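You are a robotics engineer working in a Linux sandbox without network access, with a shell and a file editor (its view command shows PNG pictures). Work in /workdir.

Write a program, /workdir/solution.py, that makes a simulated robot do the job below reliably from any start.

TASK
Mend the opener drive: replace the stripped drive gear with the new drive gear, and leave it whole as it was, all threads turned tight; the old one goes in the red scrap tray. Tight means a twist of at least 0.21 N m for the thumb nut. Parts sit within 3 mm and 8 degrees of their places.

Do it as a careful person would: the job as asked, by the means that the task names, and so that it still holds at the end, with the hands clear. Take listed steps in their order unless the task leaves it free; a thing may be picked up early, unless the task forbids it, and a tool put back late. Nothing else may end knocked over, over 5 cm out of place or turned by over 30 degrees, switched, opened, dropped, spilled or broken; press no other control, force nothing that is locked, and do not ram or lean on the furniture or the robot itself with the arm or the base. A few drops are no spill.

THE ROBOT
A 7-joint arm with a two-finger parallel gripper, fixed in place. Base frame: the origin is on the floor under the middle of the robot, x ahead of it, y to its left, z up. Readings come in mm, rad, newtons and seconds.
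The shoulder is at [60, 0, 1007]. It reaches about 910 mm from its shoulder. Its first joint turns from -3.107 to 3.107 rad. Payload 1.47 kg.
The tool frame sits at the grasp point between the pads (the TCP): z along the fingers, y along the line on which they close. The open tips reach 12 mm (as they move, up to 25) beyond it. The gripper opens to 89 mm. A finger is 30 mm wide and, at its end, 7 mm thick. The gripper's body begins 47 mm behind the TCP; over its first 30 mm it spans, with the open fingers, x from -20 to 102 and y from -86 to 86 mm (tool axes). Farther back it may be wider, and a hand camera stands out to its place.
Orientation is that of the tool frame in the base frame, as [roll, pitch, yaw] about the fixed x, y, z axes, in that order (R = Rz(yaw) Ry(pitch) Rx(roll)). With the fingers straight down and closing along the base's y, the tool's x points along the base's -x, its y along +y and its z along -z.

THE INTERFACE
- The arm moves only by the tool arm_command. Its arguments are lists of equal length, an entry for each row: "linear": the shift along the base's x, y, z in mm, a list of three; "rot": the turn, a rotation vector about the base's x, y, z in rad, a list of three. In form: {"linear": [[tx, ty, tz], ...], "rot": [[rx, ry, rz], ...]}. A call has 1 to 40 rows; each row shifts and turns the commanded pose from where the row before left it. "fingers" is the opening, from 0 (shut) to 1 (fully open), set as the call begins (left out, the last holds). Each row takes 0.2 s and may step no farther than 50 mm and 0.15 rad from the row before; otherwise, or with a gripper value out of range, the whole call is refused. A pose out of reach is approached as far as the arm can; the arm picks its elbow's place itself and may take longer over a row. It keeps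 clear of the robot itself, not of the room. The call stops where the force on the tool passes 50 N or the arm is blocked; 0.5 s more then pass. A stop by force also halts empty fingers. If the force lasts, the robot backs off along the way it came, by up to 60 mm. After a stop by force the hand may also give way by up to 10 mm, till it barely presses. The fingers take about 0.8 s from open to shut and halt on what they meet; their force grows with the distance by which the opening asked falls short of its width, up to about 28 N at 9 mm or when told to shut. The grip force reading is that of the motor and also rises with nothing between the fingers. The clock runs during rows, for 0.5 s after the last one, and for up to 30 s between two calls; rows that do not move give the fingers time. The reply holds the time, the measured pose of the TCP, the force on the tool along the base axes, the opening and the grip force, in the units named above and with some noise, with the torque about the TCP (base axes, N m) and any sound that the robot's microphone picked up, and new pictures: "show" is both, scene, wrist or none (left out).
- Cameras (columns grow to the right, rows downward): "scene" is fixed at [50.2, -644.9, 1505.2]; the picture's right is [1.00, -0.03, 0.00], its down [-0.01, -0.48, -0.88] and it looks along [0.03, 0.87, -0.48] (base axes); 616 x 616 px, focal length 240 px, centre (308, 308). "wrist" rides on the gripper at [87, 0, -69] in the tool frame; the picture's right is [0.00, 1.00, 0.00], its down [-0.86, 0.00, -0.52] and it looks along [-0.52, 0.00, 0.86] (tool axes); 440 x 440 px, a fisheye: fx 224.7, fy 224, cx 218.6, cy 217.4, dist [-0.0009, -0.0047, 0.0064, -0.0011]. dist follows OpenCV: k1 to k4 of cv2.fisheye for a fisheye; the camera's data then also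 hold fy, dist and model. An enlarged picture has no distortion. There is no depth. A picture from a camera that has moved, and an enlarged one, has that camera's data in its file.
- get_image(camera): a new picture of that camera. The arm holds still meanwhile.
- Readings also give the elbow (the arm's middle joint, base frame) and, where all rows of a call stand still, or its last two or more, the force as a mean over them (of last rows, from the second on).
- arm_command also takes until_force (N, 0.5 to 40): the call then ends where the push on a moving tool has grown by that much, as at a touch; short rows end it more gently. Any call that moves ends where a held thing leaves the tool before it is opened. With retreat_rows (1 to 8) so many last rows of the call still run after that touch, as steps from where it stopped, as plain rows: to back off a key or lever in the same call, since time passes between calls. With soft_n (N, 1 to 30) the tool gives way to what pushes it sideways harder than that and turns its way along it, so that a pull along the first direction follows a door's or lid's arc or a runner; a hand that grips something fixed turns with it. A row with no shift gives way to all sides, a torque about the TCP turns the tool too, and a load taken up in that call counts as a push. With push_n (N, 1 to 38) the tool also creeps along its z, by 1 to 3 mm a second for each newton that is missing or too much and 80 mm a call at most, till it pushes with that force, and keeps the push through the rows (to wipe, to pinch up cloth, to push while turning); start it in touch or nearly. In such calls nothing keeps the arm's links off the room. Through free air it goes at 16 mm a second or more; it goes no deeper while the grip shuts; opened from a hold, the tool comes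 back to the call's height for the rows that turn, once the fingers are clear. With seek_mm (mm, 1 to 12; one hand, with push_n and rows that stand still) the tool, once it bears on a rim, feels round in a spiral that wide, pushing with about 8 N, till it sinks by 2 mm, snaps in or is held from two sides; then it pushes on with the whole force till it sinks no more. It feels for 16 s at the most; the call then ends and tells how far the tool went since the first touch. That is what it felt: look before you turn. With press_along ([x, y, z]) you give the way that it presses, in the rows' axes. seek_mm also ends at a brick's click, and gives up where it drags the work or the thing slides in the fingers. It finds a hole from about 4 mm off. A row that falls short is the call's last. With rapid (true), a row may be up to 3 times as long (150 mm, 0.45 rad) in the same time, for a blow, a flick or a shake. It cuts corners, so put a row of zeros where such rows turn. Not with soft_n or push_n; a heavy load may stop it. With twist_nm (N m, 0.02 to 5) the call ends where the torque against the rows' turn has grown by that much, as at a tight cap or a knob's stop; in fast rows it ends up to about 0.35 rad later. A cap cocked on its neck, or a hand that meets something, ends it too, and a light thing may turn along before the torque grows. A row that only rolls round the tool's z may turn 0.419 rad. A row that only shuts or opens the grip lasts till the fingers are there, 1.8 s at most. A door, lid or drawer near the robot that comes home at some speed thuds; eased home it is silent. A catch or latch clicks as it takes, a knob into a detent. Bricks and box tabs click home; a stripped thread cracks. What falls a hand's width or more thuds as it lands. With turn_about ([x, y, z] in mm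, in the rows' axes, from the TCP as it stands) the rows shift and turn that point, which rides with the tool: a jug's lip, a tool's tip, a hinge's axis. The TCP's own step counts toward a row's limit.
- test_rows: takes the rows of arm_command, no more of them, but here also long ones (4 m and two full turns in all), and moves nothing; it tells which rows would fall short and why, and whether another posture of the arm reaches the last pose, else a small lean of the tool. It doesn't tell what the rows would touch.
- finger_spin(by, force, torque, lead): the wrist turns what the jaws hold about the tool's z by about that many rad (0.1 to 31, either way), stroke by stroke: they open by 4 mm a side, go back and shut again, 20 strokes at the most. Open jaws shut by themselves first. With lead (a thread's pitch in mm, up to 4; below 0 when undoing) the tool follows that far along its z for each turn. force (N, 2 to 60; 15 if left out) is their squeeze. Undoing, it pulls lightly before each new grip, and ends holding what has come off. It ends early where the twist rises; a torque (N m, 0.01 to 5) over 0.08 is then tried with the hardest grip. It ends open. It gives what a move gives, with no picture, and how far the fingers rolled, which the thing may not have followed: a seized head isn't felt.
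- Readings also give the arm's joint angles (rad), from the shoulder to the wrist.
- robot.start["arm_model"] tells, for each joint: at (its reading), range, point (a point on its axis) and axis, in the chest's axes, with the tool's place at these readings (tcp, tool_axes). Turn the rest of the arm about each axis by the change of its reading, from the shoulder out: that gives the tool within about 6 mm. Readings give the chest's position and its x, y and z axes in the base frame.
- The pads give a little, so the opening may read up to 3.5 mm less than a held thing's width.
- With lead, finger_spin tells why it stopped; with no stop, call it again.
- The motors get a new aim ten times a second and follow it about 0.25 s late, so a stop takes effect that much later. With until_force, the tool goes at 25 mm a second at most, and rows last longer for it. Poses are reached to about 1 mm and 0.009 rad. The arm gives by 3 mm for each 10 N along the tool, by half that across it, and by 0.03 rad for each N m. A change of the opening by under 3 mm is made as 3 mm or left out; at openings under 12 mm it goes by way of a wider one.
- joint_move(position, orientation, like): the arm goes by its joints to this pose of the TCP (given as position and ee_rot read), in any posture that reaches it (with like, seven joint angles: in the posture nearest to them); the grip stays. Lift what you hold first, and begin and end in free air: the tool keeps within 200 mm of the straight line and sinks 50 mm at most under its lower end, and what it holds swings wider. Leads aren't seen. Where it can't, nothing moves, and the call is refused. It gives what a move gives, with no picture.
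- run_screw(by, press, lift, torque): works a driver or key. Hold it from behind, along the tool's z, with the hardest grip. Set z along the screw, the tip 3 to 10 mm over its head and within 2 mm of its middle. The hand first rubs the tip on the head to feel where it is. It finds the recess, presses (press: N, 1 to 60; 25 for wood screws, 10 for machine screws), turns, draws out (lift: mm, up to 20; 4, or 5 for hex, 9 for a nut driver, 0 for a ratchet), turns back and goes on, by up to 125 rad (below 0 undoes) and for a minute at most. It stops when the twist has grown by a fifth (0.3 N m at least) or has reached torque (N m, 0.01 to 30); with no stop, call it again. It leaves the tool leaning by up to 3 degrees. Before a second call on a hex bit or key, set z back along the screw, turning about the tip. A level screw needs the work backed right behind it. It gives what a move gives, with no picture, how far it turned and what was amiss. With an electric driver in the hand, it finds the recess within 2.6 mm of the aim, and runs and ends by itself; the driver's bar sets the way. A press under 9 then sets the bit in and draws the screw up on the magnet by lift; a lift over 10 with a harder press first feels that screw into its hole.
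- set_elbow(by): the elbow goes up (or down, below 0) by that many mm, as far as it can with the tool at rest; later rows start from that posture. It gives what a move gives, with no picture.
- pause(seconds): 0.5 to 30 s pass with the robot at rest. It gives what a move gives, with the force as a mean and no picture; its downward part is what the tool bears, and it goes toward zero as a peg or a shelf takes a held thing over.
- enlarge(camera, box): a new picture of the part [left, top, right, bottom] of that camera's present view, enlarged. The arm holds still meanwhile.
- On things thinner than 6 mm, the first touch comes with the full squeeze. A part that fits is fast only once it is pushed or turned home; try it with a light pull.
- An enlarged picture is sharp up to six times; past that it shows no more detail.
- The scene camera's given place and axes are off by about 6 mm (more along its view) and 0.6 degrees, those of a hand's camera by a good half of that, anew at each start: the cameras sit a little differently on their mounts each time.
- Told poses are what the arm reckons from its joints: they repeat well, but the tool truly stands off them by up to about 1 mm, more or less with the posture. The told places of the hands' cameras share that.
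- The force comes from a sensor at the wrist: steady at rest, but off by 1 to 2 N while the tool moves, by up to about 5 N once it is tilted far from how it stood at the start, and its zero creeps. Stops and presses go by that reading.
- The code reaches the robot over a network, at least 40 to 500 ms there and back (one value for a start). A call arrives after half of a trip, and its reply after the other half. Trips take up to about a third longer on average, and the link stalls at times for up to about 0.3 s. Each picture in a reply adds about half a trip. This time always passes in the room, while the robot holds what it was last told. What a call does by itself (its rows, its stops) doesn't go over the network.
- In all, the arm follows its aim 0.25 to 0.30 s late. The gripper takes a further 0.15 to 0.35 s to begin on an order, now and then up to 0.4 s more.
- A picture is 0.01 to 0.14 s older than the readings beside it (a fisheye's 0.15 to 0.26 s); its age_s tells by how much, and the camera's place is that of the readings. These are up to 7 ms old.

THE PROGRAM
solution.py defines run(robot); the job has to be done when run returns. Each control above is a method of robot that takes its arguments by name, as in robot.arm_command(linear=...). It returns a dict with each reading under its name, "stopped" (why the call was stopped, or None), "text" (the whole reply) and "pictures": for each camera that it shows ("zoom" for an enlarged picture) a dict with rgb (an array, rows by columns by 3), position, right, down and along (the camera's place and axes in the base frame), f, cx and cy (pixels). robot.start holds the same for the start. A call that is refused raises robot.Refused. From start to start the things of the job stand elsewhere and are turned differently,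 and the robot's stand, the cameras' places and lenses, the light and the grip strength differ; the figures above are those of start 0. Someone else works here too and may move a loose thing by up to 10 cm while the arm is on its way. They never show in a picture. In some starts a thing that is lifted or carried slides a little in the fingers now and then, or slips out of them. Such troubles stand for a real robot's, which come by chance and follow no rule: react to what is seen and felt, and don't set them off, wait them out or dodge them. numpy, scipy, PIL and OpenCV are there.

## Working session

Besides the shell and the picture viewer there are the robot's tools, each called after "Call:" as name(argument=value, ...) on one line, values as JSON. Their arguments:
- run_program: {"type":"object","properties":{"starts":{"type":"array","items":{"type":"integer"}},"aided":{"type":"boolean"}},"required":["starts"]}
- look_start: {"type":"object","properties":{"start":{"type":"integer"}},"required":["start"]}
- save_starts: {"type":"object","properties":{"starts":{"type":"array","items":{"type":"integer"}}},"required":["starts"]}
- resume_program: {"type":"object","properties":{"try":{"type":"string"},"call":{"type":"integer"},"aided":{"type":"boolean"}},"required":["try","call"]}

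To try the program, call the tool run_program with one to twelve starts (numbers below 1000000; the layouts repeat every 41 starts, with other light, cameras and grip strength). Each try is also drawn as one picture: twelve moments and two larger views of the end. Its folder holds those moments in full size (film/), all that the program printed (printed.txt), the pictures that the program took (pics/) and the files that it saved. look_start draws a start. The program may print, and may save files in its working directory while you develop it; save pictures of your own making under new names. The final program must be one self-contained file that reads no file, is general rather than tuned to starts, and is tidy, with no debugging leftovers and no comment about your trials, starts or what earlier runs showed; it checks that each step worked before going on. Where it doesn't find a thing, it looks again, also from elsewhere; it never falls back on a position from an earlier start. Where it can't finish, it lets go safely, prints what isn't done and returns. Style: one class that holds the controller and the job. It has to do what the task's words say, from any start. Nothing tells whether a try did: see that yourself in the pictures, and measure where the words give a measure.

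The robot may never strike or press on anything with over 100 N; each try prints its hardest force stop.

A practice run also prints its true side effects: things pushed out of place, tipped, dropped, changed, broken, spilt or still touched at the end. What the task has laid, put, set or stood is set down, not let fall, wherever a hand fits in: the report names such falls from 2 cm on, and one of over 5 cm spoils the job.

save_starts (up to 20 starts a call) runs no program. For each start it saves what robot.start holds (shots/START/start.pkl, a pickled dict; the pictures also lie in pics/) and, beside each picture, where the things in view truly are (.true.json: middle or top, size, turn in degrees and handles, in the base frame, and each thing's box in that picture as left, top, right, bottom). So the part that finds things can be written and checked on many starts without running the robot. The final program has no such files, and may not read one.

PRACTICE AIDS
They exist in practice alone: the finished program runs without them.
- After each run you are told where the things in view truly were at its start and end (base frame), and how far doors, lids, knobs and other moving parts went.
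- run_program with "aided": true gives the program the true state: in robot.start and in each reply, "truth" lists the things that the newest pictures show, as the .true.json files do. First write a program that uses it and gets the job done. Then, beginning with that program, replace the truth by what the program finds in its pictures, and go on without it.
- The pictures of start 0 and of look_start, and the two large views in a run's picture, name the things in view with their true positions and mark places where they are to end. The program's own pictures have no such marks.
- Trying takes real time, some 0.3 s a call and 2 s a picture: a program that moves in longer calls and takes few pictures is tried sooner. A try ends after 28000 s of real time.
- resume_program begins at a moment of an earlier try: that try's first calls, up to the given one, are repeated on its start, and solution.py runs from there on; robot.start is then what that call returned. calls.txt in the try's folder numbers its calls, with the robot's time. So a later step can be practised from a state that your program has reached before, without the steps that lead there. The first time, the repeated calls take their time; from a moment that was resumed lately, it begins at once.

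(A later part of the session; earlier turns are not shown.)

```bash
cd /workdir; sed -n 1,420p main.py
```

```text
"""Mends the opener drive: takes the stack off the shaft, puts the stripped gear in the scrap tray,
builds the stack up again on the new gear and turns the thumb nut tight.

Lengths are in mm, angles in rad, forces in N and twists in N m. The drive's frame has its origin on
the bench under the shaft, u along the bracket and v away from the robot. The tool's heading is the
bearing in which its camera looks. A thing's foot is the middle of its underside.
"""
from types import SimpleNamespace as Record

import cv2
import numpy as np
from scipy.spatial.transform import Rotation

X, Y, Z = np.eye(3)
TAU = 2 * np.pi

# The arm and the gripper.
SHOULDER = np.array([60.0, 0.0, 1007.0])
ARM_LENGTH, HAND_LENGTH, WRIST_OFFSET = 643.0, 247.0, 76.0
FULL_OPENING = 89.0
FINGER_PLAY = 12.0      # how much wider than a part the jaws open
WRIST_SWING = 2.0       # how far the last joint is turned to either side in a stroke
FINGERS_DOWN = np.diag([-1.0, 1.0, -1.0])
LYING_LEAN, INVERTED_LEAN = 0.12, 0.35  # the pitches at which parts are taken that have to be turned over
STEEP, STEEPEST = -0.5, -1.1    # the pitch from which the hand has to point sideways, and the least pitch

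# The drive; heights count from the bench.
BENCH_HEIGHT = 740.0    # for the first look only; it is measured afterwards
BRACKET_TOP, SHAFT_TIP, CLEAR_HEIGHT, SURVEY_HEIGHT = 95.5, 122.8, 136.0, 265.0
TRAY_FLOOR = 4.0
THREAD_PITCH, THREAD_LENGTH = 1.5, 9.4
TWIST_AIM, TWIST_ENOUGH = 0.30, 0.24

GOOD_FIT = 0.55         # the share of a thing's edges that has to show where they belong
GLARE = np.log(200)     # the lightness from which a colour may be washed out


# ---------------------------------------------------------------- geometry

def altered(record, **changes):
    return Record(**{**vars(record), **changes})


def wrap(angle, period=TAU):
    return (angle + period / 2) % period - period / 2


def turned(vector):
    """The rotation matrix of a rotation vector (or of many)."""
    return Rotation.from_rotvec(vector).as_matrix()


def turn_between(start, end):
    return Rotation.from_matrix(end @ start.T).as_rotvec()


def level(bearing):
    """The level unit vector at a bearing (or at many)."""
    return np.stack([np.cos(bearing), np.sin(bearing), np.zeros_like(bearing)], -1)


def bearing_of(vector):
    return np.arctan2(vector[1], vector[0])


def tilt_of(axes):
    return np.arccos(np.clip(axes[2, 2], -1, 1))


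def upturned(shape, place):
    """The same pose, told from the part's other end."""
    return altered(place, foot=place.foot + place.axes[:, 2] * shape.height, axes=place.axes * [1, -1, -1])


def lowest(shape, place):
    """The height of a part's lowest point."""
    return min(placed(np.vstack([shape.body, shape.body * [1, 1, 0]]), place.foot, place.axes)[:, 2])


def resting(shape, point, axes, score=0.0):
    """The pose of a part that is turned that way and rests on the level of a point, with its middle over it."""
    foot = point - axes[:, 2] * shape.height / 2
    return Record(foot=foot + Z * (point[2] - lowest(shape, Record(foot=foot, axes=axes))), axes=axes, score=score)


def middle_of(shape, place):
    return place.foot + place.axes[:, 2] * shape.height / 2


def overturned(shape, place):
    """Whether a round part leans too far to be gripped as it is when it stands."""
    return shape.waist is not None and tilt_of(place.axes) > 0.45


def inverted(shape, place):
    return overturned(shape, place) and tilt_of(place.axes) > 2.3


def grip_width(shape, place):
    return 2 * shape.radius if inverted(shape, place) else shape.width


def averted(shape, place, eye):
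    """Whether it is a part's underside that faces the eye."""
    return place.axes[:, 2] @ (eye - place.foot) < shape.height / 2


def span(half, step):
    return np.arange(-half, half + step / 2, step)


def grid(*axes):
    return np.stack(np.meshgrid(*axes, indexing='ij'), -1).reshape(-1, len(axes))


def tool_axes(heading, pitch=0.0, roll=0.0):
    """The tool pointing down; pitch leans the fingers toward the heading."""
    return Rotation.from_euler('ZYX', [heading, -pitch, roll]).as_matrix() @ FINGERS_DOWN


def tip_reach(opening):
    """How far the finger tips stand out beyond the TCP at an opening."""
    return np.interp(opening, [0, 18, 30, 44, 60, 76, 89], [24.1, 25.2, 24.7, 23.4, 21.1, 16.9, 12.4])


def in_reach(tcp, tool):
    """Whether the arm reaches this pose (or these places of the TCP)."""
    arm = tcp - HAND_LENGTH * tool[:, 2] - SHOULDER
    along = arm @ tool[:, 2]
    return np.hypot(np.sqrt((arm ** 2).sum(-1) - along ** 2) - WRIST_OFFSET, along) < ARM_LENGTH


def wrist_angle(tcp, heading):
    """About where the last joint stands at this place (or these places) and heading."""
    return wrap(np.arctan2(tcp[..., 1] - SHOULDER[1], tcp[..., 0] - SHOULDER[0]) - heading - TAU / 2)


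def heading_for(tcp, wrist):
    """The heading at which, at this place, the last joint stands at about that angle."""
    return bearing_of(tcp - SHOULDER) - TAU / 2 - wrist


def angles_of(tcp, tool):
    """Heading, pitch and roll, the heading counted as the wrist has to turn to get there."""
    heading, pitch, roll = Rotation.from_matrix(tool @ FINGERS_DOWN).as_euler('ZYX')
    return np.array([heading_for(tcp, wrist_angle(tcp, heading)), -pitch, roll])


def hand_clearance(tcps, tool, opening, obstacles):
    """For each place of the TCP, how far the gripper and its camera stay from the obstacles' points."""
    x, y, z = np.moveaxis((obstacles - tcps[:, None]) @ tool, -1, 0)
    y, jaw, tip = np.abs(y), opening / 2, tip_reach(opening)
    blocks = [(-15, 15, jaw - FINGER_PLAY / 2, jaw + 7, tip), (-15, 15, jaw, jaw + 14, tip - 10),
              (-16, 16, jaw, jaw + 30, -12), (-20, 20, jaw, jaw + 42, -30), (-35, 102, -80, 80, -47),
              (-70, 70, -70, 70, -100)]
    return np.min([np.max([back - x, x - front, inner - y, y - outer, z - end], 0).min(1)
                   for back, front, inner, outer, end in blocks], 0)


# ---------------------------------------------------------------- shapes
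# An outline is a row of edge points with outward normals, in its thing's frame. It shows in a colour
# channel as a step of about the given size (outside less inside), read gap mm to either side of it.
# Where a wall under it faces the camera, the edge that shows is the foot of that wall.

def outline(points, normals, channel, step, gap, wall=0.0, signed=True):
    return Record(points=points, normals=normals, channel=channel, step=step, gap=gap, wall=wall, signed=signed)


def ring(radius, z, count=12):
    return level((np.arange(count) + 0.5) * TAU / count) * radius + Z * z


def circle(radius, z, channel, step, gap, count=24, x=0.0, **more):
    return outline(ring(radius, z, count) + X * x, ring(1, 0, count), channel, step, gap, **more)


def toothed(radius, depth, teeth, z, channel, step, **more):
    angle = np.arange(4 * teeth) * TAU / (4 * teeth)
    normals = level(angle) + level(angle + TAU / 4) * (np.sin(teeth * angle) * depth * teeth / radius)[:, None]
    points = level(angle) * (radius + depth * np.cos(teeth * angle))[:, None] + Z * z
    return outline(points, normals / np.linalg.norm(normals, axis=1, keepdims=True), channel, step, 0.45, **more)


def oblong(length, width, z, channel, step, gap, pitch, **more):
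    sides = ((X, length, width), (-X, length, width), (Y, width, length), (-Y, width, length))
    points, normals = zip(*[(normal * out / 2 + np.cross(Z, normal) * s + Z * z, normal) for normal, out, along in sides
                            for s in span(pitch * ((along / 2 - 4) // pitch), pitch)])
    return outline(np.array(points), np.array(normals), channel, step, gap, **more)


def slab(length, width, z, pitch=8):
    """Points that cover a level rectangle."""
    return grid(*[np.linspace(-side / 2, side / 2, int(side / pitch) + 2) for side in (length, width)], [z])


def rim(length, width, z):
    """Points that follow a level rectangle's edges closely."""
    points = slab(length, width, z, 4)
    return points[np.abs(points[:, :2] / [length, width]).max(1) > 0.499]


def lying(shape, radii, channel, step, silhouette=True):
    """A round part on its side, about its middle and with its top toward x: the upper arcs of its two rims, and
    its flanks. The radii are spread evenly from its foot to its top."""
    angles = span(1.0, 0.25) * (1.0 if silhouette else 0.7)
    profile, lines = np.c_[np.linspace(-0.48, 0.48, len(radii)) * shape.height, radii], []
    for x, radius in profile[[0, -1]]:
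        arc = X * x + radius * (np.outer(np.sin(angles), Y) + np.outer(np.cos(angles), Z))
        lines.append(outline(arc, np.sign(arc * X), channel, step, 1.2, wall=2 * arc[:, 2:] * silhouette))
    flanks = np.array([(x, side * radius, 0) for x, radius in profile[1:-1] for side in (-1, 1)])
    lines.append(outline(flanks, np.sign(flanks * Y), channel, step, 1.2, signed=silhouette))
    return altered(shape, rough=lines, face=grid((-2, 2), (-4, 4), [min(radii) - 0.5]))


def drive_gear(label, edge, tints):
    return Record(
        label=label, height=36, radius=34, width=28, tips=24, seat=46.5, teeth=32, period=TAU / 2, stride=2.5,
        waist=11, side=TAU / 4,
        body=np.vstack([ring(34, 22, 32), ring(22, 22, 16), ring(14, 36), [Z * 36]]), face=ring(27, 22), tints=tints,
        rough=[circle(6.75, 36, 'light', 0.3, 2.5), circle(6.75, 36, 'light', 0.3, 1.5), edge],
        exact=[circle(6.7, 36.2, 'light', 0.15, 0.6, 60), toothed(32.45, -1.67, 32, 22, 'light', -0.1)])


# Each part: its size, the width at which it is gripped, the finger tips' height over its foot, its seat on
# the drive, the turn after which it looks the same, the step of a search for it, points on its upper side,
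# points on its face with their colours (channel, value, tolerance), and outlines for finding it and for measuring it.
BRACKET_ARMS = grid((-40, -30, 30, 40), (-9, 9), [0])
SHAPES = {
    'nut': Record(
        label='thumb nut', height=12, radius=15, width=30, tips=2, seat=112.5, teeth=24, period=TAU / 24, stride=2,
        waist=6, side=TAU / 4,
        body=np.vstack([ring(15, 12, 16), [Z * 12]]), face=ring(10, 12), tints=[('warm', -0.03, 0.17)],
        rough=[circle(5.8, 12, 'light', 0.25, 2), circle(14.7, 11.5, 'light', 0.08, 2, signed=False)],
        exact=[circle(5.45, 11.1, 'light', 0.15, 0.6, 30), toothed(14.3, 0.3, 24, 11.3, 'light', -0.1, wall=1.55),
               circle(12.95, 12, 'light', -0.1, 0.3, 60)]),
    'limit': Record(
        label='limit gear', height=16, radius=16, width=32, tips=2.5, seat=96.5, teeth=16, period=TAU / 16, stride=2,
        waist=8, side=TAU / 4,
        body=np.vstack([ring(16, 16, 16), [Z * 16]]), face=ring(10, 16), tints=[('warm', -0.03, 0.17)],
        rough=[circle(7, 16, 'light', 0.1, 2.5), circle(14.8, 16, 'light', 0.4, 3, wall=16)],
        exact=[circle(6.72, 15.6, 'light', 0.08, 0.6, 60), toothed(14.4, 1.23, 16, 15.6, 'light', 0.1, signed=False)]),
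    'bracket': Record(
        label='shaft bracket', height=10, radius=65, width=36, tips=1.5, seat=85.5, teeth=0, period=TAU / 2, stride=4,
        waist=None, side=TAU / 4,
        body=slab(126, 36, 10), face=BRACKET_ARMS + Z * 10, tints=[('warm', -0.45, 0.28)],
        rough=[oblong(126, 36, 10, 'warm', 0.2, 6, 9, wall=10), oblong(126, 36, 10, 'warm', 0.2, 3, 9, wall=10)],
        exact=[oblong(126, 36, 10, 'warm', 0.1, 0.8, 2, wall=10), circle(11.75, 10, 'light', 0.1, 0.6, 40, signed=False),
               circle(4.25, 10, 'light', 0.1, 0.6, x=-50, signed=False), circle(4.25, 10, 'light', 0.1, 0.6, x=50, signed=False)]),
    'bush': Record(
        label='bronze bushing', height=14, radius=14, width=22, tips=4.3, seat=82.5, teeth=0, period=TAU / 16, stride=1.5,
        waist=1.5, side=1.83,
        body=np.vstack([ring(14, 3, 16), ring(11, 14)]),
        face=ring(8.4, 14), tints=[('warm', 0.55, 0.27), ('red', 0.2, 0.17)],
        rough=[circle(6.75, 14, 'light', 0.2, 1.6), circle(10.3, 14, 'light', 0.1, 1.6, signed=False)],
        exact=[circle(6.75, 14, 'light', 0.15, 0.6, 60), circle(9.9, 14, 'light', -0.1, 0.5, 60),
               circle(14, 2.5, 'warm', -0.1, 0.6, 40, wall=2)]),
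    'old': drive_gear('stripped drive gear', circle(32, 22, 'red', 0.06, 4.5, signed=False),
                      [('warm', 0.36, 0.22), ('red', 0.1, 0.13)]),
    'new': drive_gear('new drive gear', circle(32, 22, 'light', -0.1, 4.5), [('warm', 0.0, 0.17)]),
    'tray': Record(
        label='scrap tray', height=30, radius=90, teeth=0, period=TAU / 4, stride=5,
        body=np.vstack([rim(130, 130, 30), rim(122, 122, 30), slab(110, 110, TRAY_FLOOR, 14)]),
        face=ring(52, TRAY_FLOOR), tints=[('red', 0.55, 0.3)],
        rough=[oblong(130, 130, 30, 'red', -0.2, 9, 14, wall=30), oblong(130, 130, 30, 'red', -0.2, 5, 14, wall=30)]),
}
# The parts whose underside looks otherwise than their top, each as if it stood on its head.
UNDERSIDES = {
    'bush': altered(SHAPES['bush'], face=ring(10.5, 14),
                    rough=[circle(6.75, 14, 'light', 0.2, 1.6), circle(14, 14, 'warm', -0.2, 2, wall=3)],
                    exact=[circle(6.75, 14, 'light', 0.15, 0.6, 60), circle(14, 13.5, 'warm', -0.1, 0.6, 60, wall=2)]),
}
LYING = {
    'nut': lying(SHAPES['nut'], [14.6] * 7, 'light', -0.15, silhouette=False),
    'limit': lying(SHAPES['limit'], [15] * 7, 'light', 0.3),
    'bush': lying(SHAPES['bush'], [13.8, 14] + [11] * 6 + [10.3], 'warm', -0.25),
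}
STACK = ('nut', 'limit', 'bracket', 'bush', 'old')
DRIVE = Record(
    height=BRACKET_TOP, radius=100, period=TAU / 2, stride=4, face=BRACKET_ARMS + Z * BRACKET_TOP, tints=[('warm', -0.45, 0.28)],
    body=np.vstack([rim(160, 120, 18), slab(160, 120, 18, 16), slab(126, 92, 40, 10), ring(6, SHAFT_TIP, 6)]
                   + [ring(7, 85, 6) + X * u for u in (-50, 50)] + [[[u, 0, 102]] for u in (-50, 50)]),
    rough=[oblong(126, 36, BRACKET_TOP, 'warm', 0.2, 6, 9, wall=10), oblong(160, 120, 18, 'warm', -0.15, 8, 14, wall=18)],
    exact=[oblong(125.9, 35.9, BRACKET_TOP, 'warm', 0.1, 0.8, 2, wall=10), circle(4.1, SHAFT_TIP, 'light', -0.25, 0.6, 72)])


# ---------------------------------------------------------------- pictures

def project(view, points):
    """The pixels at which points of the base frame show."""
    x, y, z = np.moveaxis((points - view.eye) @ view.axes, -1, 0)
    lens = view.lens
    if lens.get('model') == 'fisheye':
        r = np.hypot(x, y) + 1e-9
        t = np.arctan2(r, z)
        scale = t * np.polyval([*lens['dist'][::-1], 1], t * t) / r
    else:
        scale = 1 / np.maximum(z, 1e-3)
    return np.stack([lens['cx'] + lens['f'] * scale * x, lens['cy'] + lens.get('fy', lens['f']) * scale * y], -1)


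def remount(view, mount):
    """Corrects the told place of a camera by a shift and a turn in the tool's axes."""
    lens = view.lens
    view.eye = lens['position'] + view.tool @ mount[:3]
    view.axes = turned(view.tool @ mount[3:]) @ np.array([lens['right'], lens['down'], lens['along']]).T
    return view


def make_view(picture, tcp, tool, mount, opening=None):
    """A picture as three channels whose steps hardly depend on the light. Given the opening, the gripper
    is blanked out."""
    view = remount(Record(lens=picture, tcp=tcp, tool=tool), mount)
    rgb = cv2.GaussianBlur(picture['rgb'].astype(np.float32), (0, 0), 0.8)
    if opening is not None:
        mask = np.zeros(rgb.shape[:2], np.uint8)
        jaw, tip = opening / 2 + 1, tip_reach(opening)
        finger = [(jaw, tip), (jaw + 9, tip), (jaw + 22, -10), (72, -36), (jaw, -47)]
        solids = [np.array([(x, side * y, z) for x in (-15, 16) for y, z in finger]) for side in (-1, 1)]
        for corners in solids + [grid((-25, 35), (y, y + 25), (-44, -75)) for y in range(-100, 100, 25)]:
            cv2.fillConvexPoly(mask, cv2.convexHull(project(view, corners @ tool.T + tcp).astype(np.int32)), 1)
        if picture.get('model') == 'fisheye':
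            rows, columns = np.indices(mask.shape)
            mask[np.hypot(columns - picture['cx'], rows - picture['cy']) > 1.05 * picture['f']] = 1
        rgb[mask > 0] = np.nan
    r, g, b = np.moveaxis(rgb, -1, 0)
    view.channels = {'light': np.log((r + g + b) / 3 + 15), 'warm': (r - b) / (r + b + 20), 'red': (r - g) / (r + g + 20)}
    return view


def read(view, channel, pixels):
    """The channel's values at these pixels; NaN where the picture shows nothing."""
    flat = pixels.reshape(-1, 2).astype(np.float32)
    rows = np.resize(flat, (len(flat) // 1024 + 1, 1024, 2))
    values = cv2.remap(view.channels[channel], rows, None, cv2.INTER_LINEAR, borderValue=np.nan)
    return values.ravel()[:len(flat)].reshape(pixels.shape[:-1])


def placed(points, foot, axes):
    """A thing's points in the base frame, for one pose or many."""
    return points @ np.swapaxes(axes, -1, -2) + foot[..., None, :]


def placed_outline(view, line, foot, axes):
    points, normals = placed(line.points, foot, axes), line.normals @ np.swapaxes(axes, -1, -2)
    if np.any(line.wall):
        facing = ((view.eye - points) * normals).sum(-1, keepdims=True) > 0
        points = points - facing * line.wall * axes[..., None, :, 2]
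    return points, normals


def seen_mean(values):
    """The mean over the last axis; it counts for less where under half of the values are seen."""
    return np.nansum(values, -1) / np.maximum(np.isfinite(values).sum(-1), values.shape[-1] / 2)


def tint_match(view, points, channel, value, tolerance):
    """How well the colour at each point matches, from 0 to 1; glare may hide any colour."""
    pixels = project(view, points)
    match = 1 / (1 + ((read(view, channel, pixels) - value) / tolerance) ** 6)
    return np.maximum(match, 0.8 * (read(view, 'light', pixels) > GLARE))


def colour_likeness(view, shape, feet, axes):
    """How well a shape's colours show at each of many poses, from 0 to 1."""
    return np.prod([seen_mean(tint_match(view, placed(shape.face, feet, axes), *tint)) for tint in shape.tints], 0)


def likeness(view, lines, feet, axes):
    """How well the outlines show at each of many poses, from 0 to 1."""
    scores = []
    for line in lines:
        points, normals = placed_outline(view, line, feet, axes)
        inner, outer = (read(view, line.channel, project(view, points + side * line.gap * normals)) for side in (-1, 1))
        rise = np.tanh((outer - inner) / line.step)
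        scores.append(seen_mean(rise if line.signed else np.abs(rise)))
    return np.prod(np.clip(scores, 0, 1), 0) ** (1 / len(lines))


def search(view, shape, centre, half, turns=None):
    """The likeliest places of a shape that stands level at the centre's height, within half of it."""
    offsets = grid(span(half, shape.stride), span(half, shape.stride), [0])
    feet, large = centre + offsets[np.linalg.norm(offsets, axis=1) < 1.15 * half], shape.radius > 40
    probes = ring(np.hypot(*shape.face[0, :2]), shape.face[0, 2], 10 if large else 4)
    for tint in shape.tints:
        feet = feet[(tint_match(view, feet[:, None] + probes, *tint) > 0.17).sum(1) >= (2 if large else 3)]
    if not len(feet):
        return []
    if turns is None:
        turns = turned(np.outer(np.arange(0, shape.period, 0.1) if large else [0.0], Z))
    scores = np.hstack([[likeness(view, shape.rough, some, axes) * colour_likeness(view, shape, some, axes) for axes in turns]
                        for some in np.array_split(feet, len(feet) // 2000 + 1)])
    best, places = scores.max(0), []
    while len(places) < 4 and best.max() > 0:
        k = np.argmax(best)
        places.append(Record(score=best[k], foot=feet[k], axes=turns[np.argmax(scores[:, k])]))
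        best[np.linalg.norm(feet - feet[k], axis=1) < shape.radius] = 0
    return places


def search_lying(view, name, centre, half):
    """The likeliest poses of a round part that lies on its side with bare bench round most of it."""
    shape, places = SHAPES[name], []
    stride, step = (2.5, TAU / 24) if half > 20 else (0.7, TAU / 72)
    middle = middle_of(shape, resting(shape, centre, turned(Y * shape.side)))
    turns = turned(np.outer(np.arange(0, TAU, step), Z)) @ turned(Y * (shape.side - TAU / 4))
    for found in search(view, altered(LYING[name], stride=stride), middle, half, turns):
        below = np.append(found.foot[:2], centre[2])
        around = read(view, 'light', project(view, below + ring(2 * shape.radius, 0, 24)))
        if np.isfinite(around).any() and np.mean(np.abs(around - np.nanmedian(around)) < 0.15) > 0.5:
            places.append(resting(shape, below, found.axes @ turned(Y * TAU / 4), found.score))
    return places


def find_edges(view, line, foot, axes, reach):
    """Looks for an outline's edge up to reach mm to both sides of it. Gives the points (in the thing's
    frame) whose edge shows, the edge's pixels, its normals in mm per pixel and how many points are in view."""
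    points, normals = placed_outline(view, line, foot, axes)
    pixels = project(view, points)
    along = project(view, points + 0.1 * np.cross(axes[:, 2], normals)) - pixels
    across = along[:, ::-1] * [1, -1] / (np.linalg.norm(along, axis=1, keepdims=True) + 1e-12)
```

```bash
cd /workdir; sed -n 420,860p main.py
```

```text
    across = along[:, ::-1] * [1, -1] / (np.linalg.norm(along, axis=1, keepdims=True) + 1e-12)
    across *= np.sign((across * (project(view, points + 0.1 * normals) - pixels)).sum(1, keepdims=True))
    size = np.linalg.norm(points - view.eye, axis=1).mean() / view.lens['f']
    half = np.ceil(max(reach / size, 1.5))
    offsets = span(half + 2, 0.5)
    profile = read(view, line.channel, pixels[:, None] + offsets[:, None] * across[:, None])
    rise = (profile[:, 6:] - profile[:, :-6]) / line.step
    visible = np.isfinite(rise).all(1)
    rise, offsets = np.nan_to_num(rise if line.signed else np.abs(rise)), offsets[3:-3]
    peaks = rise[:, 1:-1] * (rise[:, 1:-1] >= np.maximum(rise[:, :-2], rise[:, 2:]))
    best = np.argmax(peaks * np.exp(-0.5 * (offsets[1:-1] / half) ** 2), 1) + 1
    before, peak, after = (rise[np.arange(len(best)), best + k] for k in (-1, 0, 1))
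    shift = offsets[best] + 0.25 * np.clip((before - after) / np.minimum(before - 2 * peak + after, -1e-9), -2, 2)
    good = visible & (peak > 0.4) & (peak >= before) & (peak >= after)
    return Record(view=view, points=((points - foot) @ axes)[good], pixels=(pixels + shift[:, None] * across)[good],
                  across=across[good] * size, visible=visible.sum())


def misfits(found, foot, axes):
    """How far, in mm, the found edges lie from where this pose would put them."""
    return np.concatenate([((project(edges.view, placed(edges.points, foot, axes)) - edges.pixels) * edges.across).sum(1)
                           for edges in found])


def adjust(errors_of, values, guess, slack, scale):
    """Least squares that pays little heed to errors over scale and holds the values within slack of the guess."""
    for _ in range(8):
        errors = errors_of(values)
        slopes = np.stack([(errors_of(values + step) - errors) * 1e3 for step in np.diag(slack) * 1e-3])
        weighted = slopes * 4 / (1 + (errors / scale) ** 2)
        pull = weighted @ errors + (values - guess) / slack
        values = values - slack * np.linalg.solve(weighted @ slopes.T + np.eye(len(values)), pull)
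    return values


def moved(shape, place, values, hinges=np.eye(3)):
    """The pose after a shift of the part's top, a tilt about it and a turn about the part's own axis."""
    axes = turned(values[..., 3:5] @ hinges[:, :2].T) @ place.axes @ turned(values[..., 5:] * Z)
    return place.foot + values[..., :3] + (place.axes[:, 2] - axes[..., 2]) * shape.height, axes


def fit_part(view, shape, pose_of, guess, slack):
    """Fits a part's edges. pose_of(values) gives its foot and axes, the last value being its turn about its
    own axis. Gives the pose, with the share of the edges that fit it as its score."""
    def refit(values, lines, reach, centre, room):
        found = [find_edges(view, line, *pose_of(values), reach) for line in lines]
        return found, adjust(lambda trial: misfits(found, *pose_of(trial)), values, centre, room, reach / 3)

    values, reaches = np.array(guess, float), (1.2 * shape.stride, 0.6 * shape.stride, 0.8, 0.6)
    if shape.teeth:
        for reach in reaches[:3]:
            _, values = refit(values, shape.exact[:1], reach, values, 0.04 * slack)
        foot, axes = pose_of(values)
        turns = span(0.5, 1 / 12) * TAU / shape.teeth
        values[-1] += turns[np.argmax(likeness(view, shape.exact[1:2], foot, axes @ turned(np.outer(turns, Z))))]
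        reaches = (1.0, 0.7, 0.5)
    for reach in reaches:
        found, values = refit(values, shape.exact, reach, np.append(guess[:-1], values[-1]), slack)
    foot, axes = pose_of(values)
    expected = max(sum(edges.visible for edges in found), 0.4 * sum(len(line.points) for line in shape.exact))
    return Record(foot=foot, axes=axes, score=(np.abs(misfits(found, foot, axes)) < 0.3).sum() / expected)


def best_fit(view, shape, pose_of, tried, slack, lines):
    """The fit that starts from the expected pose, unless one from the likeliest of the tried ones is clearly better."""
    scores = likeness(view, lines, *pose_of(tried))
    starts = [np.zeros(6)]
    for _ in range(5):
        starts.append(tried[np.argmax(scores)])
        scores[(np.abs(tried - starts[-1]) < [3, 3, 3, 0.1, 0.1, 0.1]).all(1)] = 0
    fits = [fit_part(view, shape, pose_of, start, np.array(slack)) for start in starts]
    return max(fits, key=lambda fit: fit.score + 0.06 * (fit is fits[0]))


def fit_loose(view, shape, place, bench, props):
    """Fits a part near a place: standing on the bench, unless another pose fits clearly better and the part
    can rest that way, on its edge or on one of the props."""
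    top = place.foot + place.axes[:, 2] * shape.height
    ray = (top - view.eye) / (top - view.eye)[2]
    sideways, tilts = span(3 * shape.stride, shape.stride), span(0.3, 0.15)
    tried = grid(sideways, sideways, span(16, 8), tilts, tilts, [0])
    tried[:, :3] = tried[:, :3] * [1, 1, 0] + tried[:, 2:3] * ray
    fit = best_fit(view, shape, lambda values: moved(shape, place, values, place.axes), tried,
                   [6, 6, 8, 0.2, 0.2, 0.3], shape.rough)
    top = fit.foot + fit.axes[:, 2] * shape.height
    standing = Record(foot=top + (bench + shape.height - top[2]) * ray - Z * shape.height,
                      axes=turned(Z * bearing_of(fit.axes[:, 0])))
    flat = fit_part(view, shape, lambda values: moved(shape, standing, values), np.zeros(6),
                    np.array([6, 6, 0.4, 1e-3, 1e-3, 0.3]))
    propped = np.linalg.norm((props - fit.foot)[:, :2], axis=1).min() < shape.radius + 3
    if not propped and fit.foot[2] < bench + 9 and tilt_of(fit.axes) < 0.25:
        flat.score = max(flat.score, fit.score - 0.1)
    fit = flat if flat.score > fit.score - 0.12 and tilt_of(fit.axes) < 0.8 else fit
    fit.score += 0.25 * likeness(view, shape.rough, fit.foot, fit.axes) - 0.2
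    fit.score *= colour_likeness(view, shape, fit.foot, fit.axes) > 0.4
    return fit


def along_slot(view, place):
    """A drive gear's axes with x along the dark line that marks its slot; that lies between two teeth."""
    turns = np.arange(16) * TAU / 32
    line = grid(np.r_[-22:-15, 16:23], [0], [21])
    left, middle, right = (read(view, 'light', project(view, placed(line + Y * y, place.foot, place.axes @ turned(np.outer(turns, Z)))))
                           for y in (-2.5, 0, 2.5))
    return place.axes @ turned(Z * turns[np.argmax(np.nansum(np.clip(np.minimum(left, right) - middle, 0, 0.5), 1))])


class Mechanic:
    """Drives the arm, keeps track of where the parts are, and does the job.

    InterruptedError means that a part left the fingers, RuntimeError that the job can't go on."""

    def __init__(self, robot):
        self.robot, self.reply = robot, robot.start
        self.aim, self.aim_tool = self.tcp, self.tool   # the commanded pose
        self.at_rest = True
        self.mount = np.zeros(6)                        # the measured error of the hand camera's told place
        self.origin, self.bearing = np.zeros(3), 0.0    # the drive's frame
        self.places = {}                                # foot and axes of each thing that is not in the hand
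        self.mounted = set()                            # the parts that are on the shaft
        self.held, self.hold = None, None               # the part in the hand, and its pose in the tool frame
        self.taken = []                                 # points where something unknown was in the way
        self.misses = []                                # the headings of the grasps that have just failed

    # ------------------------------------------------------------ the arm

    @property
    def tcp(self):
        return np.array(self.reply['position'])

    @property
    def tool(self):
        return Rotation.from_euler('xyz', self.reply['ee_rot']).as_matrix()

    @property
    def force(self):
        return np.array(self.reply['force'])

    @property
    def wrist(self):
        return self.reply['joint angles'][6]

    @property
    def heading(self):
        return angles_of(self.tcp, self.tool)[0]

    def at(self, u, v, height):
        """A point of the drive's frame in the base frame."""
        return self.origin + turned(Z * self.bearing) @ [u, v, height]

    def send(self, shifts, turns, **options):
        """Runs rows and keeps track of the commanded pose. Tells whether they were stopped."""
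        self.reply = self.robot.arm_command(linear=np.array(shifts).tolist(), rot=np.array(turns).tolist(), **options)
        self.at_rest = False
        stop, total = self.reply['stopped'] or '', np.sum(shifts, 0)
        if "row's line" in stop:
            self.aim = self.aim + total * ((self.tcp - self.aim) @ total) / max(total @ total, 1e-9)
        elif stop or 'out of reach' in self.reply['text']:
            self.aim, self.aim_tool = self.tcp, self.tool
        else:
            self.aim = self.aim + total
            for turn in turns:
                self.aim_tool = turned(turn) @ self.aim_tool
        if self.held and ('left the tool' in stop or self.reply['grip_width'] < self.hold.width - 8):
            raise InterruptedError
        return bool(stop)

    def glide(self, tcp, tool, step, **options):
        """Moves straight to a pose, drawing in where the way leaves the arm's reach. Tells whether it was stopped."""
        start, end = np.append(self.aim, angles_of(self.aim, self.aim_tool)), np.append(tcp, angles_of(tcp, tool))
        count = int(max(np.linalg.norm((end - start)[:3]) / step, np.linalg.norm((end - start)[3:]) / 0.13)) + 1
        points, tools = [self.aim], [self.aim_tool]
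        for pose in np.linspace(start, end, count + 1)[1:]:
            point, axes = pose[:3], tool_axes(*pose[3:])
            while not in_reach(point, axes):
                point = point - level(bearing_of(point - SHOULDER))
            points.append(point)
            tools.append(axes)
        shifts, turns = np.diff(points, axis=0), [turn_between(*pair) for pair in zip(tools, tools[1:])]
        return any(self.send(shifts[k:k + 40], turns[k:k + 40], **options) for k in range(0, count, 40))

    def settle(self):
        """In free air, brings the tracked command back near the measured pose. Tells whether it had strayed."""
        shift, turn = self.aim - self.tcp, turn_between(self.tool, self.aim_tool)
        self.aim, self.aim_tool = self.tcp + np.clip(shift, -0.6, 0.6), turned(np.clip(turn, -0.006, 0.006)) @ self.tool
        return np.abs(shift).max() > 0.9 or np.abs(turn).max() > 0.009

    def go(self, tcp, tool=None, step=25, **options):
        """Moves to a pose in free air. With until_force, tells whether it touched something on the way."""
        tool = self.aim_tool if tool is None else tool
        for _ in range(2):
            if self.glide(tcp, tool, step, **options):
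                if 'until_force' not in options:
                    raise RuntimeError('the arm ran into something')
                return True
            if not self.settle():
                break
        return False

    def shift(self, by, wait=0):
        """A short move from the commanded pose, for a hand that is under load."""
        self.send([by] + [0 * Z] * wait, [0 * Z] * (wait + 1))

    def feel(self, height, force, step=2):
        """Moves up or down by that much. Tells whether it was stopped by that force."""
        return self.glide(self.aim + Z * height, self.aim_tool, step, until_force=force)

    def roll(self, angle, rise=0.0, step=0.3, wait=0, **options):
        """Turns the upright hand about its own axis, counterclockwise from above. Tells whether it was stopped."""
        count = int(abs(angle) / step) + 1
        return self.send([Z * rise / count] * count + [0 * Z] * wait,
                         [-self.aim_tool[:, 2] * angle / count] * count + [0 * Z] * wait, **options)

    def swing(self, angle, rise=0.0, **options):
        """Turns the hand about the shaft, however it leans. Tells whether it was stopped."""
        count = int(abs(angle) / 0.14) + 1
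        arms = turned(np.outer(np.linspace(0, angle, count + 1), Z)) @ (self.aim - self.origin)
        return self.send(np.diff(arms, axis=0) + Z * rise / count, [Z * angle / count] * count, **options)

    def travel_height(self):
        """The TCP's height at which the fingers and what they hold pass over the drive."""
        return self.origin[2] + CLEAR_HEIGHT + max(self.overhang(self.aim_tool) if self.held else 0, 27)

    def rise(self, step=12):
        if self.aim[2] < self.travel_height() - 2:
            self.go(np.append(self.aim[:2], self.travel_height()), step=step)

    def travel(self, tcp, tool, **options):
        """Goes up if need be, and across to the pose or to above it. Lifts the elbow if that has sunk to one side."""
        self.rise()
        self.go(np.append(tcp[:2], max(tcp[2], self.travel_height())), tool, 20 if self.held else 30, **options)
        if abs(self.reply['joint angles'][2]) > 0.3 and abs(self.wrist) < 2 and tool[2, 2] < -0.99:
            self.reply = self.robot.set_elbow(by=200)
            self.settle()

    def open_jaws(self, opening):
        self.held = None
        self.send([0 * Z], [0 * Z], fingers=min(opening / FULL_OPENING, 1.0))

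    def close_jaws(self, width):
        """Grips. Tells whether the jaws stopped at that width; if not, they open again."""
        self.send([0 * Z], [0 * Z], fingers=0.0)
        if -4.5 < self.reply['grip_width'] - width < 2.5:
            return True
        self.open_jaws(max(width, self.reply['grip_width']) + FINGER_PLAY)
        return False

    def pause(self, seconds=0.5):
        self.reply, self.at_rest = self.robot.pause(seconds=seconds), True

    # ------------------------------------------------------------ seeing

    def look(self, point=None, radius=0.0):
        """A picture of the hand's camera; given a point, enlarged to show that far round it."""
        if not self.at_rest:
            self.pause()
        if point is None:
            picture = self.robot.get_image(camera='wrist')['pictures']['wrist']
        else:
            start = self.robot.start
            start_tool = Rotation.from_euler('xyz', start['ee_rot']).as_matrix()
            camera = remount(Record(lens=start['pictures']['wrist'], tool=start_tool), self.mount)
            point_then = start['position'] + start_tool @ self.tool.T @ (point - self.tcp)
            size = camera.lens['rgb'].shape[0]
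            half = int(np.clip(camera.lens['f'] * np.arctan(radius / np.linalg.norm(point_then - camera.eye)), size / 12 + 1, size / 3))
            x, y = np.clip(project(camera, point_then), half, size - half).astype(int).tolist()
            picture = self.robot.enlarge(camera='wrist', box=[x - half, y - half, x + half, y + half])['pictures']['zoom']
        return make_view(picture, self.tcp, self.tool, self.mount, self.reply['grip_width'])

    def jump(self, tcp, heading):
        """Goes by the joints to a pose high over the bench, with the elbow up and the wrist unwound."""
        tool = tool_axes(heading)
        while not in_reach(tcp, tool):
            tcp = tcp - level(bearing_of(tcp - SHOULDER))
        posture = [bearing_of(tcp - SHOULDER), 0.3, 0, 1.4, 0, 1.4, wrist_angle(tcp, heading)]
        try:
            self.reply = self.robot.joint_move(position=tcp.tolist(), like=[float(angle) for angle in posture],
                                               orientation=Rotation.from_matrix(tool).as_euler('xyz').tolist())
            self.aim, self.aim_tool, self.at_rest = tcp, tool, False
            self.settle()
        except self.robot.Refused:
            self.go(tcp, tool)

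    def drive_in(self, view, least):
        """Takes the drive's frame from a view; tells whether that shows it well enough."""
        found = search(view, DRIVE, SHOULDER * [1, 1, 0] + Z * BENCH_HEIGHT, 720)
        if not found or found[0].score < least:
            return False
        square = bearing_of(found[0].foot - SHOULDER) - TAU / 4
        self.origin, self.bearing = found[0].foot, square + wrap(bearing_of(found[0].axes[:, 0]) - square, TAU / 2)
        return True

    def first_views(self):
        """The pictures of the start, then looks to all sides from high up."""
        pictures, tcp, tool = self.robot.start['pictures'], self.tcp, self.tool
        yield make_view(pictures['wrist'], tcp, tool, self.mount, self.reply['grip_width'])
        yield make_view(pictures['scene'], tcp, tool, self.mount)
        for bearing in bearing_of(tcp - SHOULDER) + np.array([0.0, -0.7, 0.7, -1.4, 1.4]):
            self.jump(SHOULDER + level(bearing) * 450 + Z * 120, bearing - TAU / 4)
            yield self.look()

    def find_drive(self):
        """Finds the drive, makes sure of it from above, and measures it."""
        for view in self.first_views():
            if self.drive_in(view, 0.35):
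                self.jump(self.at(0, -60, SURVEY_HEIGHT + 20), self.bearing)
                if self.drive_in(self.look(), 0.45) and self.calibrate():
                    self.mounted = set(STACK)
                    self.places = {name: self.seat(name) for name in STACK}
                    return
        raise RuntimeError('the drive was not found')

    def calibrate(self):
        """Looks at the drive from all round, and fits its frame together with the error of the camera's mount."""
        views = []
        for u, v, height, turn, pitch, roll in (
                (0, -60, 265, 0, 0, 0), (0, 0, 220, 0, 0, 0), (0, 0, 162, 0, 0, 0), (-30, 0, 185, 0, 0.35, 0),
                (30, 0, 195, 0, -0.35, 0), (0, -30, 195, -1.6, 0, 0.3), (0, 0, 162, -1.6, 0, 0),
                (30, 0, 195, -1.6, 0, -0.3), (0, 0, 162, -3.14, 0, 0), (0, -40, 220, -3.14, 0, 0)):
            self.go(self.at(u, v, height), tool_axes(self.bearing + turn, pitch, roll), fingers=1.0)
            views.append(self.look(self.at(0, 0, 105), 68))

        def errors_of(trial):
            for view in views:
                remount(view, trial[:6])
            return misfits(found, trial[6:9], turned(Z * trial[9]))

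        values = guess = np.r_[np.zeros(6), self.origin, self.bearing]
        slack = np.array([4, 4, 4, 0.01, 0.01, 0.01, 10, 10, 10, 0.1])
        for reach, lines in ((9, 1), (4, 1), (1.5, 1), (1, 2), (0.7, 2)):
            found = [find_edges(remount(view, values[:6]), line, values[6:9], turned(Z * values[9]), reach)
                     for view in views for line in DRIVE.exact[:lines]]
            values = adjust(errors_of, values, guess, slack, reach / 3)
        if (np.abs(errors_of(values)) < 0.4).sum() < 0.4 * max(sum(edges.visible for edges in found), 1000):
            self.go(self.at(0, -60, SURVEY_HEIGHT), tool_axes(self.bearing))
            return False
        self.mount, self.origin, self.bearing = values[:6], values[6:9], values[9]
        return True

    def seat(self, name):
        return Record(foot=self.at(0, 0, SHAPES[name].seat), axes=turned(Z * self.bearing))

    def inspect(self, name, place):
        """Measures a loose part near where it seems to be, in an enlarged picture. None if it isn't there."""
        shape, bench = SHAPES[name], self.origin[2]
        view = self.look(place.foot + place.axes[:, 2] * shape.height * 0.6, shape.radius + 14)
        if name in LYING and abs(place.axes[2, 2]) < 0.4:
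            found = search_lying(view, name, np.append(middle_of(shape, place)[:2], bench), 12)
            if not found or found[0].score < 0.45:
                return None
            unmoved = np.linalg.norm(middle_of(shape, found[0]) - middle_of(shape, place)) < 3
            return place if unmoved and place.score > found[0].score + 0.1 else found[0]
        under, props = averted(shape, place, view.eye), self.obstacles(name, bench)
        near = upturned(shape, place) if under else place
        fit = fit_loose(view, shape, near, bench, props)
        if name in UNDERSIDES:
            other = upturned(shape, fit_loose(view, UNDERSIDES[name], near, bench, props))
            fit = other if other.score > fit.score else fit
        elif under:
            fit = upturned(shape, fit)
        gap, ray = lowest(shape, fit) - bench, fit.foot - view.eye
        if fit.score < GOOD_FIT or gap < -8 or self.claimed(name, fit):
            return None
        if overturned(shape, fit) and gap < 8:
            fit.foot = fit.foot - gap * ray / ray[2]
        elif name in ('old', 'new'):
            fit.axes = along_slot(view, fit)
        return fit

    def claimed(self, name, place):
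        """Whether another part is known to stand there."""
        return any(np.linalg.norm(place.foot - other.foot) < 9 for label, other in self.places.items() if label not in (name, 'tray'))

    def confirm(self, name, found, least):
        """Notes a thing at the first of the found places that stands a closer look. Tells whether one did."""
        for place in sorted(found, key=lambda place: -place.score)[:5]:
            if name == 'tray':
                place = place if place.score > 0.6 else None
            else:
                place = self.inspect(name, place) if place.score > least and not self.claimed(name, place) else None
            if place is not None:
                self.note(name, place)
                return True
        return False

    def sight(self, name, centre, half, heights=(0,)):
        """Searches the bench round a point from where the hand is, and the drive at the further heights."""
        centre = np.append(centre[:2], self.origin[2])
        view = self.look(centre, half) if half < 200 else self.look()
        areas = [(centre, half)] + [(self.at(0, 0, height), 90) for height in heights[1:]]
        ends = [shapes[name] for shapes in (SHAPES, UNDERSIDES) if name in shapes]
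        found = [place for shape in ends for area in areas for place in search(view, shape, *area)]
        return self.confirm(name, found, 0.4)

    def sight_lying(self, name, centre, half):
        """Searches the free bench round a point for a part that lies on its side."""
        centre = np.append(centre[:2], self.origin[2])
        view = self.look(centre, half) if half < 200 else self.look()
        known = self.obstacles(name, self.origin[2])[:, :2]
        found = [place for place in search_lying(view, name, centre, half) if self.within_bench(place.foot)
                 and np.linalg.norm(known - middle_of(SHAPES[name], place)[:2], axis=1).min() > 9]
        return self.confirm(name, found, 0.5)

    def within_bench(self, point):
        u, v, _ = (point - self.origin) @ turned(Z * self.bearing)
        return u < 240 and -180 < v < 140

    def note(self, name, place):
        """Notes a thing's place, turned by its symmetry to be as near as can be to how it last stood."""
        if name in self.places:
            last = self.places[name].axes
            if name not in UNDERSIDES and last[:, 2] @ place.axes[:, 2] < -0.5:
                place = upturned(SHAPES[name], place)
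            turn = bearing_of(place.axes.T @ last[:, 0])
            turn -= wrap(turn, SHAPES[name].period) * (name != 'bush')
            place = altered(place, axes=place.axes @ turned(Z * turn))
        self.places[name] = place

    def locate(self, name, fallen=False):
        """Finds a loose thing: where it was last, or else anywhere round the drive."""
        heights = (0, 30, 65, 100) if fallen else (0,)
        if name in self.places:
            foot = self.places[name].foot
            opening = FULL_OPENING if name == 'tray' else SHAPES[name].width + FINGER_PLAY
            self.travel(np.append(foot[:2], self.origin[2] + (230 if name == 'tray' else 0)), tool_axes(self.bearing),
                        fingers=opening / FULL_OPENING)
            if self.sight(name, foot, 150 if name == 'tray' else 110, heights):
                return
            if fallen and name in LYING and self.sight_lying(name, foot, 110):
                return
        for u, v, turn in ((100, -60, -3.14), (0, -60, 0), (-140, -70, -3.14), (0, 30, -1.57), (140, 20, -3.14),
                           (-100, -130, -1.57), (180, -110, 0), (-200, 0, 0)):
            self.travel(self.at(u, v, SURVEY_HEIGHT), tool_axes(self.bearing + turn), fingers=1.0)
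            if self.sight(name, self.tcp, 300, heights):
                return
            if fallen and name in LYING and self.sight_lying(name, self.tcp, 200):
                return
        raise RuntimeError(f'the {SHAPES[name].label} was not found')

    def notice_moves(self):
        """Takes a picture and notes the loose things that it plainly shows elsewhere. Tells whether there are any."""
```

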